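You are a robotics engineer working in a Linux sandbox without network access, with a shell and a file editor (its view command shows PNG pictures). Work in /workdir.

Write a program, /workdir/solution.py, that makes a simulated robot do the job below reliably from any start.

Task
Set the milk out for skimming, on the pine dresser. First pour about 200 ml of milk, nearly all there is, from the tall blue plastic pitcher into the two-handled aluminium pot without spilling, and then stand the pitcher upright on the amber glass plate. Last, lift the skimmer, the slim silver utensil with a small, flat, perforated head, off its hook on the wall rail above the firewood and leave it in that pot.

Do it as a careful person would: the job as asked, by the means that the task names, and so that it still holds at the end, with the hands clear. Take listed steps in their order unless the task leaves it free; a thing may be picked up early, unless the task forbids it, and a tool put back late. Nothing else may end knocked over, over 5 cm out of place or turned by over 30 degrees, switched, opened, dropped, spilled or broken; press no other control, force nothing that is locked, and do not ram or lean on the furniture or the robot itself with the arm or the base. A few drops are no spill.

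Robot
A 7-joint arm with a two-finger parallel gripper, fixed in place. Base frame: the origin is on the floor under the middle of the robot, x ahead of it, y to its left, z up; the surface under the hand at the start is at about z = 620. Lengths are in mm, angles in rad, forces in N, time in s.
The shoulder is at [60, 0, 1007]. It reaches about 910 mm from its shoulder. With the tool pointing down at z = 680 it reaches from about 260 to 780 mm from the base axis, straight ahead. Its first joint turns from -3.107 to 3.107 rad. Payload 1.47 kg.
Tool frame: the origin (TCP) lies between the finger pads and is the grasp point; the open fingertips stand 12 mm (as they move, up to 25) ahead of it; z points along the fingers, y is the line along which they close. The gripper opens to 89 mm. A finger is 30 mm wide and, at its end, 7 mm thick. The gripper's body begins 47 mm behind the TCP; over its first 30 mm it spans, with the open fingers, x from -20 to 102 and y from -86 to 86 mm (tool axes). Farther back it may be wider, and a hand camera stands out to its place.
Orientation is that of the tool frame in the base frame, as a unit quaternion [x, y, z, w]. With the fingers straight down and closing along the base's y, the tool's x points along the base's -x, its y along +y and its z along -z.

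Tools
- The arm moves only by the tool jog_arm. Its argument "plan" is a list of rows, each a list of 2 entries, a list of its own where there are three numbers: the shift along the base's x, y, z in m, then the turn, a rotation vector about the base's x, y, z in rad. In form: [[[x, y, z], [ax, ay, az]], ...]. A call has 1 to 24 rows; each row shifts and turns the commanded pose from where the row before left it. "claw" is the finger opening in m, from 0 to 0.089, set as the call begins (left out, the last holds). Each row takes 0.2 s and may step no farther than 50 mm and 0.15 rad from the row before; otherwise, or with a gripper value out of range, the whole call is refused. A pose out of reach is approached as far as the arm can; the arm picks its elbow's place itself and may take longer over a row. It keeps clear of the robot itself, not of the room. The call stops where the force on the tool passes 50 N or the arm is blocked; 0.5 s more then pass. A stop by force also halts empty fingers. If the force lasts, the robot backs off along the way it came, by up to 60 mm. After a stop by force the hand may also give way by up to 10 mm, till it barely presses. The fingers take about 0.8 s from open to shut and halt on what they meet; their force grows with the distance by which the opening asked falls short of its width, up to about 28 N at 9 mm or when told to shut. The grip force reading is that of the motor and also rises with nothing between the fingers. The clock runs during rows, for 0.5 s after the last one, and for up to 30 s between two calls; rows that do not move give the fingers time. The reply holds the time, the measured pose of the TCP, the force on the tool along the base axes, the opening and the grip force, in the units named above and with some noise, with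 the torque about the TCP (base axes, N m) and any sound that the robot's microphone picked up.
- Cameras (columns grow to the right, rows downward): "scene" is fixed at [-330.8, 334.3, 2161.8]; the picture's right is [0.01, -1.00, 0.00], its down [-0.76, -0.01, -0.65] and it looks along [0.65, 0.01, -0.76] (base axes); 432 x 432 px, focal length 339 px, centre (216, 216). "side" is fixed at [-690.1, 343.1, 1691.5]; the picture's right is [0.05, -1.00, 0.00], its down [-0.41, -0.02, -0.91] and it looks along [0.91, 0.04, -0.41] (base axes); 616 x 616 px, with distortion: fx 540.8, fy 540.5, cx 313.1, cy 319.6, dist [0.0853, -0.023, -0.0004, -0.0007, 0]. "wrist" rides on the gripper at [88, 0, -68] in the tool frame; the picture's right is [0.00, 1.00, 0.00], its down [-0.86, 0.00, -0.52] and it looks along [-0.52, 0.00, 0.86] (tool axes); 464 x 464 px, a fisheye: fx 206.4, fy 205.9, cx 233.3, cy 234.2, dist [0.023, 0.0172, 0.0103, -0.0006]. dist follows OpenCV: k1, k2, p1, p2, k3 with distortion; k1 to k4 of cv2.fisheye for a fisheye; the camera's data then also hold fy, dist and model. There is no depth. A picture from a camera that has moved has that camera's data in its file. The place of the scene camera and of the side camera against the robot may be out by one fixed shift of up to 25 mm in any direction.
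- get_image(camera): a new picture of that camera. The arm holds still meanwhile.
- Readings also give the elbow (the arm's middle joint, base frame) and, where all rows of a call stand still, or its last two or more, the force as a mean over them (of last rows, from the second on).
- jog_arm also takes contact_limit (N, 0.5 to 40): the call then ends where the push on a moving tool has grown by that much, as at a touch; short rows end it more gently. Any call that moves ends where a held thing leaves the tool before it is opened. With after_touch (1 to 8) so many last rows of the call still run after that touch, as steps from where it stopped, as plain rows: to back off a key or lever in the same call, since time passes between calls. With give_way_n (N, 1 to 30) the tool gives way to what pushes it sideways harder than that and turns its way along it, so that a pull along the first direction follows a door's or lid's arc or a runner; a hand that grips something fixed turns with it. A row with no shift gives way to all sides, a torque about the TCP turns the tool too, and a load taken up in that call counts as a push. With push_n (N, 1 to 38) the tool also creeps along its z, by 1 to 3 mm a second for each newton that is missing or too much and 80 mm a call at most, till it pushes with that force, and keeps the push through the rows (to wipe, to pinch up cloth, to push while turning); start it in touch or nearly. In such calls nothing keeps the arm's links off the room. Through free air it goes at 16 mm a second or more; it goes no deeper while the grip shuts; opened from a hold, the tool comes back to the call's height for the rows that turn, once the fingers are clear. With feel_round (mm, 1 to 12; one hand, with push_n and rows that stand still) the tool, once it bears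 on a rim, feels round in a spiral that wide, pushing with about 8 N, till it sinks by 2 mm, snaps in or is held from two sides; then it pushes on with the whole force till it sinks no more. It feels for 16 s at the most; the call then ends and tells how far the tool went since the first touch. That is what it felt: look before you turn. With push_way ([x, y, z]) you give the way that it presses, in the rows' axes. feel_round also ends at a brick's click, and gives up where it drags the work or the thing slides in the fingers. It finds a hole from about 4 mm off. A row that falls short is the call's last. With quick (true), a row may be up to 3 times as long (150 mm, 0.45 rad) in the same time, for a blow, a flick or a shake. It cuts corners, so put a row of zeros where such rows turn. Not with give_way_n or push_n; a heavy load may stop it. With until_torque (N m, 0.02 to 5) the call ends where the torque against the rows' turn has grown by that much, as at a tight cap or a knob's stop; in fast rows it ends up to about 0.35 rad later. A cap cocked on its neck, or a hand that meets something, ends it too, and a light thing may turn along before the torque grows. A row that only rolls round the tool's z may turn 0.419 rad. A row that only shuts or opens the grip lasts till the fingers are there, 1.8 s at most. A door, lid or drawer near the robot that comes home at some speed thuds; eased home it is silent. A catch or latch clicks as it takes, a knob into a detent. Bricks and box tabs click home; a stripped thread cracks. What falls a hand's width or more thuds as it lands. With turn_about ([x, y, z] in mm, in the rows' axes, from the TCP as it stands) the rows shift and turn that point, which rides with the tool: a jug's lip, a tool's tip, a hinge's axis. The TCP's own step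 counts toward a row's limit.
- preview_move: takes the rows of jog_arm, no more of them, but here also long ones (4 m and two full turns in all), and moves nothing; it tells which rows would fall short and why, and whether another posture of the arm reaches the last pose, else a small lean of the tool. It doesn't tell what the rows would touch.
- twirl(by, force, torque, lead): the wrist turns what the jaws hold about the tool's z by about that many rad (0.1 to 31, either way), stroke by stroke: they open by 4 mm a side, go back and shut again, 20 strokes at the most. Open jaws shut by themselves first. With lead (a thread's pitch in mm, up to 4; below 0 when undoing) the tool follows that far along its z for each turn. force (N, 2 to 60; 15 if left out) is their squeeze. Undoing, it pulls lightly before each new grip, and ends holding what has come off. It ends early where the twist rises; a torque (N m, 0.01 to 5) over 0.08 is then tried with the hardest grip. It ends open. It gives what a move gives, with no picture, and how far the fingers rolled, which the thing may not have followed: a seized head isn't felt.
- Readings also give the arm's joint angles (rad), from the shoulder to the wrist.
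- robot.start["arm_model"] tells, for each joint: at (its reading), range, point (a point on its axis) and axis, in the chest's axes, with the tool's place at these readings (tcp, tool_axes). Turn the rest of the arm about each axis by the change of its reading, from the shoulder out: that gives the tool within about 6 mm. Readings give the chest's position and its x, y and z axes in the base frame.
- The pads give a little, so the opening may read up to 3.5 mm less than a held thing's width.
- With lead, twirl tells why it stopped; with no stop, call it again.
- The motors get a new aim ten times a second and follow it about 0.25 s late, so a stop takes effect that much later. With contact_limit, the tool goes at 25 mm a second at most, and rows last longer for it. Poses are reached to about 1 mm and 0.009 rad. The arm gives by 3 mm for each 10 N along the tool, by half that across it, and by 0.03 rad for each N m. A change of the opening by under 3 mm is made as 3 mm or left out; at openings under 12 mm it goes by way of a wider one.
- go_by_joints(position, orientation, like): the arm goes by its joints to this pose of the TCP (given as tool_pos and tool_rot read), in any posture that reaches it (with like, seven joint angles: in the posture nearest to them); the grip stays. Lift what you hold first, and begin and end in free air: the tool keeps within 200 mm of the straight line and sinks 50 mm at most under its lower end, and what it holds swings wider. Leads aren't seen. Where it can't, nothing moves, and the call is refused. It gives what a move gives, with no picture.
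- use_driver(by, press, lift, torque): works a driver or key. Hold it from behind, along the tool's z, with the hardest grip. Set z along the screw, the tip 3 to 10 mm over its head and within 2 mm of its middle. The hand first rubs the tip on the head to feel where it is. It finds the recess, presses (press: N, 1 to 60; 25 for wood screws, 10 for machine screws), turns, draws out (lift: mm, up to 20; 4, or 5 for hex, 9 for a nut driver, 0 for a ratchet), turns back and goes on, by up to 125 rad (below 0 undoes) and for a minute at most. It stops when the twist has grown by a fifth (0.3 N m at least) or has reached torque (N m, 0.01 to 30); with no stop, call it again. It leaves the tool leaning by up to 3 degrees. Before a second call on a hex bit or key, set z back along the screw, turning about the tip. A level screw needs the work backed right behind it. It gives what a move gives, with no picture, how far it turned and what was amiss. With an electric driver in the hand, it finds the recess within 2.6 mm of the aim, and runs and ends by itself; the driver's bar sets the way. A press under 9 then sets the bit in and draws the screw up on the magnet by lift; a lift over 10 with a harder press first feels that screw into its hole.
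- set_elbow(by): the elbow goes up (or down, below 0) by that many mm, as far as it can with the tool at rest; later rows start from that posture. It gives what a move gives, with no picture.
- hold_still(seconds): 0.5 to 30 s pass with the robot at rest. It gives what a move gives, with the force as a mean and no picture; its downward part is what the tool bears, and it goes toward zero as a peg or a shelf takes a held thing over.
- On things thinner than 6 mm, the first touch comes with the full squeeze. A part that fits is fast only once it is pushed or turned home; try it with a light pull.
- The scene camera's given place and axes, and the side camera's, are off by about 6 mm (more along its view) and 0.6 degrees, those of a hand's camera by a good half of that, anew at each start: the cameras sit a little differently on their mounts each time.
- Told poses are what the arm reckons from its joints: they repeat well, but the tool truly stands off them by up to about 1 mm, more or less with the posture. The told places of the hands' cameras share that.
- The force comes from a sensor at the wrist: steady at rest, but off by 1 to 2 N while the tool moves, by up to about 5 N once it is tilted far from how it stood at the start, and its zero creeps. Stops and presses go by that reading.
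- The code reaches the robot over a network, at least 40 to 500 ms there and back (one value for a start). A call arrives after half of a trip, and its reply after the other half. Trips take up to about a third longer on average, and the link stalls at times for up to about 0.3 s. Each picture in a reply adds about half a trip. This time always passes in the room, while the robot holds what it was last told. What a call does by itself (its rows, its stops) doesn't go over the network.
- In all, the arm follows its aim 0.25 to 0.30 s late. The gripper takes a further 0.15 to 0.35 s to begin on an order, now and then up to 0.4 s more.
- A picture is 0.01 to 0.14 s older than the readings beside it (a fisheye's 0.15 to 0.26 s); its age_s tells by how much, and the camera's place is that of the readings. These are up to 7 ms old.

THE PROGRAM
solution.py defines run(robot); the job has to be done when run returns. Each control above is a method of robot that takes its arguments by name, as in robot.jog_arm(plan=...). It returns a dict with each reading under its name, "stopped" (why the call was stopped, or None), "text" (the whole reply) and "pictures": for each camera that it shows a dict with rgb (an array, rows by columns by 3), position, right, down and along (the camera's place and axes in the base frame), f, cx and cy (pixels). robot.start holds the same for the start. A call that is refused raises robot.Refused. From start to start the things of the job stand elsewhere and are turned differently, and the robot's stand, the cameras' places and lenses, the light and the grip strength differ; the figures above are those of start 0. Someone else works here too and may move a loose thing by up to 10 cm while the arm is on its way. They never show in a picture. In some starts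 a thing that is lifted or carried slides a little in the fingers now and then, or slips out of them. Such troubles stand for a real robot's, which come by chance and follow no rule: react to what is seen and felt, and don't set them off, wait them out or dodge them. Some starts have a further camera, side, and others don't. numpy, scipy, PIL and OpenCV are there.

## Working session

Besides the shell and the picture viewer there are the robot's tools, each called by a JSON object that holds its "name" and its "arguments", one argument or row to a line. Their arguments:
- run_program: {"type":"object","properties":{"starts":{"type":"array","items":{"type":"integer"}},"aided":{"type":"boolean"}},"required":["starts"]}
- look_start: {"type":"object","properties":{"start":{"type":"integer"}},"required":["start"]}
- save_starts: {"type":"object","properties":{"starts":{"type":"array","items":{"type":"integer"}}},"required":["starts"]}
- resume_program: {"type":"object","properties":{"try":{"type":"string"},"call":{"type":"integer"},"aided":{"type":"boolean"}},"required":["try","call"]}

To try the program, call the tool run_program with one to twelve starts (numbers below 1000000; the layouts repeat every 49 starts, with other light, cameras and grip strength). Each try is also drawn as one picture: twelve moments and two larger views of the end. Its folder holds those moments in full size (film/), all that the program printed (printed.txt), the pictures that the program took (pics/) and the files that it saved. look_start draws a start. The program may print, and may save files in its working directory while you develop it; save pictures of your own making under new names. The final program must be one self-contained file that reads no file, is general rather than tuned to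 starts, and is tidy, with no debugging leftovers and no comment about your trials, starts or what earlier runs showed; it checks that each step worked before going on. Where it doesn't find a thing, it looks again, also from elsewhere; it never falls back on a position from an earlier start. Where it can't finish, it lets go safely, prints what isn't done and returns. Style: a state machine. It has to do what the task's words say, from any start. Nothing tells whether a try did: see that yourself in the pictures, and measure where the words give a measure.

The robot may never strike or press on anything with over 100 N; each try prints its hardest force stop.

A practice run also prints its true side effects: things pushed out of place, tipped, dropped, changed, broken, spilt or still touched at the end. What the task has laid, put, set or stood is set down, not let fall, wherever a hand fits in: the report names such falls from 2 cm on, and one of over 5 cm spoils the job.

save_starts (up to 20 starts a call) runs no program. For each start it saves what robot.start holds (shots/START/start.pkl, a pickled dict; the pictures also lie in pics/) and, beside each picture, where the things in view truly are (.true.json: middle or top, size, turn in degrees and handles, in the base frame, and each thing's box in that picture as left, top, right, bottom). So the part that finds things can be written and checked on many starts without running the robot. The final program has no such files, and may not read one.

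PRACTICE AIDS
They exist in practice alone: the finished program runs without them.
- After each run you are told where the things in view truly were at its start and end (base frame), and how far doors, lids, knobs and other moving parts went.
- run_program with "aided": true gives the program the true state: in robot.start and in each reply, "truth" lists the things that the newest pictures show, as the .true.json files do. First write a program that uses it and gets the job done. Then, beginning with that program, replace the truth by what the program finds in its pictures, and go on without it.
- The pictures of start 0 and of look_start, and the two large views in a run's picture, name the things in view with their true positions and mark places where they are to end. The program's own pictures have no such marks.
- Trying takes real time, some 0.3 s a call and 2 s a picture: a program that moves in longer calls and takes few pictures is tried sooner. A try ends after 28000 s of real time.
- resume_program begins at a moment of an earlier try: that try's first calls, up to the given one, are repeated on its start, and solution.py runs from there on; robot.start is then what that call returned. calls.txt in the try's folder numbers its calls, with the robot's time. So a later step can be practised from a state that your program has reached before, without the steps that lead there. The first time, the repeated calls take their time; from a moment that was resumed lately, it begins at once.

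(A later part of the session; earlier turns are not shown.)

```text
25 lookdre 0 lookabo 0 RIM 5 lean0 pourpou 1 FAIL no clear way to set the pitcher down[ 0.29  0.24  0.93  1.66 -0.2   1.34 -0.32] 2s
26 lookdre 0 lookabo 0 RIM 5 lean0 pourpou 1 setdow 1 lookabo 1 takehan 3 thepla 1 lookrai 0 takeski 13 [h167 l110] FAIL no clear way to the pot[ 0.56 -0.81 -1.12  1.16 -0.79  0.68 -0.17] 5s
27 lookdre 0 lookabo 0 RIM 10 lean0 pourpou 6 setdow 2 lookabo 0 FAIL no clear way to take the handle[ 0.32 -1.    0.76  2.16  1.    1.36 -0.72] 4s
28 lookdre 0 lookabo 0 RIM 5 lean0 pourpou 1 FAIL no clear way to set the pitcher down[ 0.44  0.09 -0.06  1.75  0.01  1.3  -0.41] 1s
29 lookdre 0 lookabo 0 RIM 6 lean0 pourpou 3 setdow 0 lookabo 1 takehan 4 thepla 1 lookrai 0 takeski 12 [h206 l120] FAIL no clear way to the pot[-0.39  0.13 -0.52  1.07  1.36  0.76 -1.18] 3s
30 lookdre 0 lookabo 0 RIM 5 lean0 pourpou 2 setdow 0 lookabo 0 takehan 3 thepla 1 lookrai 0 takeski 14 [h176 l120] FAIL no clear way to the pot[ 1.27 -0.58 -1.49  1.15  0.23  0.44 -0.85] 2s
31 lookdre 0 lookabo 0 RIM 4 lean0 pourpou 1 setdow 0 lookabo 0 takehan 3 thepla 1 lookrai 0 takeski 14 [h167 l110] FAIL no clear way to the pot[ 0.59 -0.85 -1.08  1.15 -0.88  0.72 -0.14] 3s
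32 lookdre 0 lookabo 0 RIM 5 lean0 pourpou 1 FAIL no clear way to set the pitcher down[ 0.22 -0.34  0.69  2.11  0.22  1.3  -0.75] 1s
33 lookdre 0 lookabo 0 RIM 4 lean0 pourpou 1 setdow 2 lookabo 1 takehan 3 thepla 1 lookrai 0 takeski 14 [h176 l120] FAIL no clear way to the pot[ 1.28 -0.45 -1.65  1.13  0.56  0.49 -1.02] 3s
34 lookdre 0 lookabo 0 RIM 4 lean0 pourpou 1 setdow 0 lookabo 0 takehan 6 thepla 4 lookrai 1 takeski 13 [h206 l120] thepot 9 lookabo 0 4s
35 lookdre 0 lookabo 0 RIM 4 lean0 pourpou 1 setdow 0 lookabo 0 takehan 11 thepla 2 lookrai 0 takeski 15 [h166 l120] FAIL no clear way to the pot[-0.02  0.22 -0.15  1.03  1.42  0.8  -1.29] 3s
36 lookdre 0 lookabo 0 RIM 5 lean0 pourpou 1 setdow 1 lookabo 1 takehan 3 thepla 1 lookrai 0 takeski 17 [h176 l120] FAIL no clear way to the pot[ 0.77 -1.04 -1.    1.05 -1.09  0.64 -0.22] 4s
37 lookdre 0 lookabo 0 RIM 5 lean0 pourpou 1 setdow 0 lookabo 0 takehan 3 thepla 1 lookrai 0 takeski 13 [h167 l110] FAIL no clear way to the pot[ 0.7  -0.97 -0.92  1.13 -1.17  0.84 -0.06] 3s
38 lookdre 0 lookabo 0 RIM 5 lean0 pourpou 2 setdow 0 lookabo 1 takehan 4 thepla 1 lookrai 1 takeski 10 [h197 l110] thepot 5 lookabo 0 4s
39 lookdre 0 lookabo 0 RIM 6 lean0 pourpou 2 setdow 2 lookabo 1 takehan 3 thepla 1 lookrai 0 FAIL no clear way to take the skimmer[ 0.26 -1.28 -0.93  1.78 -1.34  0.36  0.22] 3s
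40 lookdre 0 lookabo 0 RIM 4 lean0 pourpou 1 setdow 0 lookabo 0 takehan 3 thepla 1 lookrai 0 takeski 14 [h176 l120] FAIL no clear way to the pot[ 1.27 -0.5  -1.58  1.14  0.44  0.46 -0.96] 3s
41 lookdre 0 lookabo 0 RIM 5 lean0 pourpou 1 setdow 1 lookabo 2 takehan 3 thepla 1 lookrai 0 takeski 11 [h206 l120] thepot 9 lookabo 1 4s
42 lookdre 0 lookabo 0 RIM 5 lean0 pourpou 1 setdow 1 lookabo 0 takehan 3 thepla 1 lookrai 0 takeski 15 [h176 l120] FAIL no clear way to the pot[ 1.29 -0.69 -1.38  1.15 -0.08  0.43 -0.68] 3s
43 lookdre 0 lookabo 0 RIM 5 lean0 pourpou 1 setdow 1 lookabo 0 takehan 3 thepla 1 lookrai 0 takeski 15 [h176 l120] FAIL no clear way to the pot[ 1.3  -0.72 -1.35  1.15 -0.17  0.43 -0.63] 4s
44 lookdre 0 lookabo 0 RIM 5 lean0 pourpou 1 setdow 1 lookabo 1 takehan 3 thepla 1 lookrai 0 takeski 15 [h176 l120] FAIL no clear way to the pot[ 1.62 -0.23 -2.35  1.07  1.12  0.67 -1.23] 5s
45 lookdre 0 lookabo 0 RIM 6 lean0 pourpou 3 setdow 0 lookabo 0 takehan 3 thepla 1 lookrai 0 takeski 14 [h176 l120] FAIL no clear way to the pot[ 1.27 -0.49 -1.59  1.14  0.45  0.47 -0.97] 5s
46 lookdre 0 lookabo 0 RIM 5 lean0 pourpou 1 setdow 0 lookabo 0 takehan 3 thepla 1 lookrai 0 takeski 16 [h167 l110] FAIL no clear way to the pot[ 0.6  -0.86 -1.07  1.15 -0.9   0.72 -0.14] 5s
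47 lookdre 0 lookabo 0 RIM 4 lean0 pourpou 1 setdow 1 lookabo 1 takehan 3 thepla 1 lookrai 0 takeski 13 [h196 l120] FAIL no clear way to the pot[ 0.56 -0.72 -1.27  1.19 -0.48  0.4  -0.34] 5s
48 lookdre 0 lookabo 0 RIM 4 lean0 pourpou 1 setdow 0 lookabo 0 takehan 7 thepla 3 lookrai 0 takeski 15 [h166 l120] FAIL no clear way to the pot[ 0.25  0.24 -0.52  1.03  1.54  0.86 -1.29] 5s
```

```bash
cd /workdir && ls -la . src runs && wc -l src/*.py *.py
```

```text
.:
total 120
drwxr-xr-x  8 agent agent  4096 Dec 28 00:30 .
drwxr-xr-x 22 root  root   4096 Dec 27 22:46 ..
-rw-r--r--  1 agent agent   837 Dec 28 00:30 aided_vision.py
-rw-r--r--  1 agent agent   810 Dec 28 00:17 body.py
-rw-r--r--  1 agent agent  2430 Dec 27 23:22 cam.py
-rw-r--r--  1 agent agent  3218 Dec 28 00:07 exp_common.py
-rw-r--r--  1 agent agent   910 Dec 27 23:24 kin.py
-rw-r--r--  1 agent agent  4211 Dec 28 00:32 m1.txt
-rw-r--r--  1 agent agent  4195 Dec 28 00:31 m2.txt
-rw-r--r--  1 agent agent  2350 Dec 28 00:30 mock.py
-rw-r--r--  1 agent agent   810 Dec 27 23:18 mont.py
drwxr-xr-x  2 agent agent  4096 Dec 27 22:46 pics
-rw-r--r--  1 agent agent  2736 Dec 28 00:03 plan_test.py
-rw-r--r--  1 agent agent  1346 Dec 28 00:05 plan_test2.py
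drwxr-xr-x  5 agent agent  4096 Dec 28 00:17 runs
drwxr-xr-x 62 agent agent  4096 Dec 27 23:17 shots
-rw-r--r--  1 agent agent   319 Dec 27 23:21 showlog.py
-rw-r--r--  1 agent agent 12987 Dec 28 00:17 solution.py
drwxr-xr-x  2 agent agent  4096 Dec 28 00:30 src
drwxr-xr-x  3 agent agent  4096 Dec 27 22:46 start0
-rw-r--r--  1 agent agent   493 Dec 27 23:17 tab.py
-rw-r--r--  1 agent agent   995 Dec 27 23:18 tab2.py
drwxr-xr-x  2 agent agent  4096 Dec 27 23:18 v
-rw-r--r--  1 agent agent  1542 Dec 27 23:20 xlib.py

runs:
total 20
drwxr-xr-x 5 agent agent 4096 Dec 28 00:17 .
drwxr-xr-x 8 agent agent 4096 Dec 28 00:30 ..
drwxr-xr-x 4 agent agent 4096 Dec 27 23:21 004_start19
drwxr-xr-x 4 agent agent 4096 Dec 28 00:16 005_start10
drwxr-xr-x 3 agent agent 4096 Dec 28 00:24 006_start10

src:
total 48
drwxr-xr-x 2 agent agent  4096 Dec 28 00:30 .
drwxr-xr-x 8 agent agent  4096 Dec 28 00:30 ..
-rw-r--r-- 1 agent agent  4103 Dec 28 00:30 10_geometry.py
-rw-r--r-- 1 agent agent  8018 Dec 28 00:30 20_planner.py
-rw-r--r-- 1 agent agent  2617 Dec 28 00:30 40_arm.py
-rw-r--r-- 1 agent agent 18760 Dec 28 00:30 50_job.py
  119 src/10_geometry.py
  151 src/20_planner.py
   70 src/40_arm.py
  382 src/50_job.py
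   18 aided_vision.py
   19 body.py
   43 cam.py
   46 exp_common.py
   17 kin.py
   41 mock.py
   16 mont.py
   49 plan_test.py
   25 plan_test2.py
    4 showlog.py
  268 solution.py
    7 tab.py
   19 tab2.py
   28 xlib.py
 1322 total
```

```bash
cd /workdir && cat src/10_geometry.py src/20_planner.py
```

```text
import itertools
import math
from collections import namedtuple

import cv2
import numpy as np
from scipy.optimize import least_squares
from scipy.spatial.transform import Rotation

UP = np.array([0.0, 0.0, 1.0])

# The things of the job (mm).
TOP = 865.0
PITCHER_R, PITCHER_H, PITCHER_BORE, PITCHER_DEPTH = 50.0, 140.0, 47.5, 136.0
HANDLE_OUT, HANDLE_TOP, HANDLE_BOTTOM = 84.0, 118.0, 38.0
POT_R, POT_H, POT_HANDLE_R = 75.0, 130.0, 118.0
PLATE_R, PLATE_H = 105.0, 25.0
SKIMMER_TIP, SKIMMER_HEAD_R, SKIMMER_BAR_TOP, SKIMMER_RING = 1277.0, 45.0, 1600.0, 1615.0

# The furniture as boxes (low corner, high corner) in the room's frame: x runs toward the wall,
# y along it to the left, and the origin lies on the floor under the dresser's right front corner.
DRESSER = ((0, 0, 0), (465, 1500, TOP))
WALL = ((474, -3000, 0), (900, 3000, 3000))
SHELVES = ((274, 15, 1172), (474, 1500, 2200))
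UTENSILS = ((370, -1300, 1250), (474, -220, 1700))
STOVE = ((-250, -2000, 0), (474, -600, 900))
FIREWOOD = ((0, -600, 0), (474, 0, 760))
RAIL_X = 402.0


def unit(v):
    v = np.asarray(v, float)
    return v / np.linalg.norm(v, axis=-1, keepdims=True)


def heading(angle):
    """The level unit vector of this azimuth."""
    angle = np.asarray(angle, float)
    return np.stack([np.cos(angle), np.sin(angle), np.zeros_like(angle)], -1)


def azimuth(v):
    return math.atan2(v[1], v[0])


def wrap(angle):
    return (angle + np.pi) % (2 * np.pi) - np.pi


def rad(degrees):
    return np.radians(degrees)


class Pose:
    """A rigid transform; a @ b composes, a(points) maps points."""

    def __init__(self, p=(0, 0, 0), R=np.eye(3)):
        self.p, self.R = np.array(p, float), np.array(R, float)

    def __matmul__(self, other):
        return Pose(self.p + self.R @ other.p, self.R @ other.R)

    def __call__(self, points):
        return np.asarray(points, float) @ self.R.T + self.p

    def inv(self):
        return Pose(-self.R.T @ self.p, self.R.T)

    def shifted(self, by):
        return Pose(self.p + by, self.R)

    def turn_to(self, other):
        return Rotation.from_matrix(other.R @ self.R.T).as_rotvec()


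def yawed(p, yaw, pitch=0.0):
    """The pose at p that is turned by yaw about the vertical and then tips its z toward its x."""
    c, s, cp, sp = math.cos(yaw), math.sin(yaw), math.cos(pitch), math.sin(pitch)
    return Pose(p, [[c * cp, -s, c * sp], [s * cp, c, s * sp], [-sp, 0, cp]])


def pointing(p, yaw, lean):
    """The tool at p, leaning from straight down toward the azimuth yaw, its camera on top."""
    return yawed(p, yaw + np.pi, lean - np.pi)


def densify(poses, step=40.0, turn=0.12):
    """Positions and orientations in small steps along straight lines through these poses."""
    ps, Rs = [poses[0].p[None]], [poses[0].R[None]]
    for a, b in zip(poses, poses[1:]):
        w = a.turn_to(b)
        n = max(1, math.ceil(max(np.linalg.norm(b.p - a.p) / step, np.linalg.norm(w) / turn)))
        t = np.arange(1, n + 1)[:, None] / n
        ps.append(a.p + t * (b.p - a.p))
        Rs.append(Rotation.from_rotvec(t * w).as_matrix() @ a.R)
    return np.concatenate(ps), np.concatenate(Rs)


def ring(radius, z, count):
    return radius * heading(np.arange(count) * 2 * np.pi / count) + z * UP


def level(p, z):
    return np.array([p[0], p[1], z], float)


def apart(a, b):
    """The level distance between two points."""
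    return math.hypot(a[0] - b[0], a[1] - b[1])


# The pitcher's frame stands in the middle of its foot, with x toward the handle. The skimmer's
# stands at the tip of its head, with z along the bar and x toward the wall as it hangs.
HANDLE_LINE = np.array([(r, 0, HANDLE_TOP) for r in (56, 63, 70, 77)]
                       + [(HANDLE_OUT, 0, z) for z in range(112, 40, -10)]
                       + [(r, 0, HANDLE_BOTTOM) for r in (77, 70, 63, 56)], float)
PITCHER_POINTS = np.concatenate([ring(PITCHER_R, z, 12) for z in (0, 45, 80, 110, PITCHER_H)]
                                + [HANDLE_LINE[3:13:3] + (5, 0, 0)])
SKIMMER_POINTS = np.array([(0, 0, z) for z in range(0, 360, 50)] + [(0, 45, 45), (0, -45, 45)], float)


# ---------------------------------------------------------------- the arm's model and its paths

HAND_BALLS = np.array([
    (0, 0, 5, 22), (0, 32, -38, 22), (0, -32, -38, 22), (0, 24, -75, 33), (0, -24, -75, 33),
    (0, 14, -115, 40), (0, -14, -115, 40), (-40, 0, -110, 30), (88, 0, -85, 27), (58, 0, -115, 18),
    (0, 0, -160, 42), (0, 0, -205, 44), (0, 0, -255, 50)], float)
OPEN_HAND_BALLS = np.vstack([HAND_BALLS, (0, 50, 0, 18), (0, -50, 0, 18), (0, 66, -42, 22), (0, -66, -42, 22)])
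FURNITURE = (DRESSER, WALL, SHELVES, UTENSILS, STOVE, FIREWOOD)
IMPOSSIBLE = 1000.0

# An upright tube (solid if its inner radius is negative).
Drum = namedtuple("Drum", "centre inner outer low high")
# What one leg of a path has to keep clear of, and with what: the hand's spheres and a load's points.
Rules = namedtuple("Rules", "drums boxes balls load", defaults=(FURNITURE, HAND_BALLS, None))
# One way to do a step: a cost of its own, its legs (lists of poses) and what else describes it.
Option = namedtuple("Option", "cost legs info", defaults=(None,))


def box_distance(points, box):
    low, high = np.array(box, float)
    out = np.abs(points - (low + high) / 2) - (high - low) / 2
    return np.linalg.norm(np.maximum(out, 0), axis=-1) + np.minimum(out.max(-1), 0)


def drum_distance(points, drum):
    radius = np.linalg.norm(points[..., :2] - drum.centre[:2], axis=-1)
    side = np.maximum(radius - drum.outer, drum.inner - radius)
    above = np.maximum(points[..., 2] - drum.high, drum.low - points[..., 2])
    return np.hypot(np.maximum(side, 0), np.maximum(above, 0)) + np.minimum(np.maximum(side, above), 0)


class ArmModel:
    """Kinematics of the arm, for many postures at once."""

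    def __init__(self, start):
        model, chest = start["arm_model"], np.array(start["chest position"], float)
        self.at, self.limits = np.array(model["at"]), np.array(model["range"])
        self.points, self.axes = np.array(model["point"]) + chest, unit(model["axis"])
        self.tcp = np.array(model["tcp"]) + chest
        self.tool = Rotation.from_matrix(np.array(model["tool_axes"]).T).as_matrix()
        self.shoulder = self.points[0]
        self.cross = np.array([np.cross(a, np.eye(3)).T for a in self.axes])

    def forward(self, q):
        """The tool's positions and orientations, and the joints' points and axes."""
        R, shift = np.tile(np.eye(3), (len(q), 1, 1)), np.zeros((len(q), 3))
        points, axes = np.empty((len(q), 7, 3)), np.empty((len(q), 7, 3))
        for i, K in enumerate(self.cross):
            points[:, i], axes[:, i] = R @ self.points[i] + shift, R @ self.axes[i]
            angle = (q[:, i] - self.at[i])[:, None, None]
            R = R @ (np.eye(3) + np.sin(angle) * K + (1 - np.cos(angle)) * (K @ K))
            shift = points[:, i] - R @ self.points[i]
        return R @ self.tcp + shift, R @ self.tool, points, axes

    def step_toward(self, q, p_aim, R_aim):
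        """One least-motion step of the joints toward these poses, and how far off they were."""
        p, R, points, axes = self.forward(q)
        J = np.concatenate([np.cross(axes, p[:, None] - points) / 1000, axes], 2)
        turn = Rotation.from_matrix(R_aim @ R.transpose(0, 2, 1)).as_rotvec()
        error = np.concatenate([(p_aim - p) / 1000, turn], 1)
        gain = np.linalg.solve(J.transpose(0, 2, 1) @ J + 2e-5 * np.eye(6), error[..., None])
        dq = (J @ gain)[..., 0]
        dq /= np.maximum(1, np.abs(dq).max(1, keepdims=True) / 0.5)
        return q + dq, np.linalg.norm(error[:, :3], axis=1) * 1000

    def balls(self, q, extra):
        """Spheres that cover the arm beyond the shoulder, and spheres that ride with the tool."""
        p, R, points, axes = self.forward(q)
        elbow, wrist = points[:, 3], points[:, 5]
        links = [(elbow, 75), ((elbow + points[:, 1]) / 2, 70), (wrist, 48),
                 (wrist + 50 * axes[:, 5], 45), (wrist - 50 * axes[:, 5], 45),
                 (wrist - 90 * axes[:, 4], 58), (wrist - 180 * axes[:, 4], 56), (wrist - 270 * axes[:, 4], 60)]
        riding = p[:, None] + extra[:, :3] @ R.transpose(0, 2, 1)
        centres = np.concatenate([np.stack([c for c, _ in links], 1), riding], 1)
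        return centres, np.concatenate([[r for _, r in links], extra[:, 3]])


def turns(a, b):
    """Straight paths from a to b, turning the short way and, in a wide turn, the long way too."""
    w = a.turn_to(b)
    angle = np.linalg.norm(w)
    if angle < 1.0:
        return [[a, b]]
    back = w * (1 - 2 * np.pi / angle)
    via = [Pose(a.p + t * (b.p - a.p), Rotation.from_rotvec(t * back).as_matrix() @ a.R) for t in (1 / 3, 2 / 3)]
    return [[a, b], [a, *via, b]]


class Planner:
    """Follows candidate paths with the arm's model and rates their clearance and ease."""

    def __init__(self, model, room):
        self.model, self.room = model, room

    def clearance(self, points, rules):
        local = self.room.inv()(points)
        return np.min([box_distance(local, b) for b in rules.boxes]
                      + [drum_distance(points, d) for d in rules.drums], 0)

    def rate(self, q, paths, rules):
        """The cost and the last posture of each path, begun in the postures q."""
        dense = [densify(path, 30.0, 0.1) for path in paths]
        steps, q = np.array([len(p) for p, _ in dense]), q.copy()
        gap, load_gap, slack = np.full((3, len(q)), np.inf)
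        speed, miss, travel = np.zeros((3, len(q)))
        failed = np.zeros(len(q), bool)
        for k in range(1, steps.max()):
            on = np.flatnonzero((steps > k) & ~failed)
            if not len(on):
                break
            p_aim, R_aim = (np.array([dense[i][part][k] for i in on]) for part in (0, 1))
            new = q[on]
            for _ in range(4):
                new, off = self.model.step_toward(new, p_aim, R_aim)
            moved = np.abs(new - q[on]).max(1)
            q[on] = new
            centres, radii = self.model.balls(new, rules.balls)
            gap[on] = np.minimum(gap[on], (self.clearance(centres, rules) - radii).min(1))
            if rules.load is not None:
                points = p_aim[:, None] + rules.load @ R_aim.transpose(0, 2, 1)
                load_gap[on] = np.minimum(load_gap[on], self.clearance(points, rules).min(1))
            to_limit = np.minimum(new - self.model.limits[:, 0], self.model.limits[:, 1] - new)
            slack[on] = np.minimum(slack[on], to_limit.min(1))
            speed[on], miss[on] = np.maximum(speed[on], moved), np.maximum(miss[on], off)
            travel[on] += moved
            failed = (gap < 5) | (load_gap < 4) | (slack < 0.04) | (miss > 1.5)
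        cost = (0.1 * travel + (np.maximum(0, 40 - gap) / 12) ** 2 + (np.maximum(0, 16 - load_gap) / 5) ** 2
                + (np.maximum(0, 0.4 - slack) / 0.14) ** 2 + (np.maximum(0, speed - 0.17) / 0.07) ** 2)
        return cost + IMPOSSIBLE * failed, q

    def rank(self, q0, options, rules):
        """The possible options, cheapest first, each with its whole cost and its last posture."""
        cost, q = np.array([o.cost for o in options], float), np.tile(q0, (len(options), 1))
        for leg, leg_rules in enumerate(rules):
            on = np.flatnonzero(cost < IMPOSSIBLE)
            if len(on):
                more, q[on] = self.rate(q[on], [options[i].legs[leg] for i in on], leg_rules)
                cost[on] += more
        return [(options[i]._replace(cost=cost[i]), q[i]) for i in np.argsort(cost) if cost[i] < IMPOSSIBLE]

    def routes(self, a, b):
        """Paths from a to b: straight ones, and ones by way of the open air in front of the wall."""
        paths = turns(a, b)
        middle = self.room.inv()((a.p + b.p) / 2)
        for x, rise, lean in itertools.product((40, 160), (0, 130), (25, 60)):
            p = self.room((x, middle[1], max(middle[2], 1200) + rise))
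            via = pointing(p, azimuth(p - self.model.shoulder), rad(lean))
            paths += [first + [b] for first in turns(a, via)]
        return paths
```

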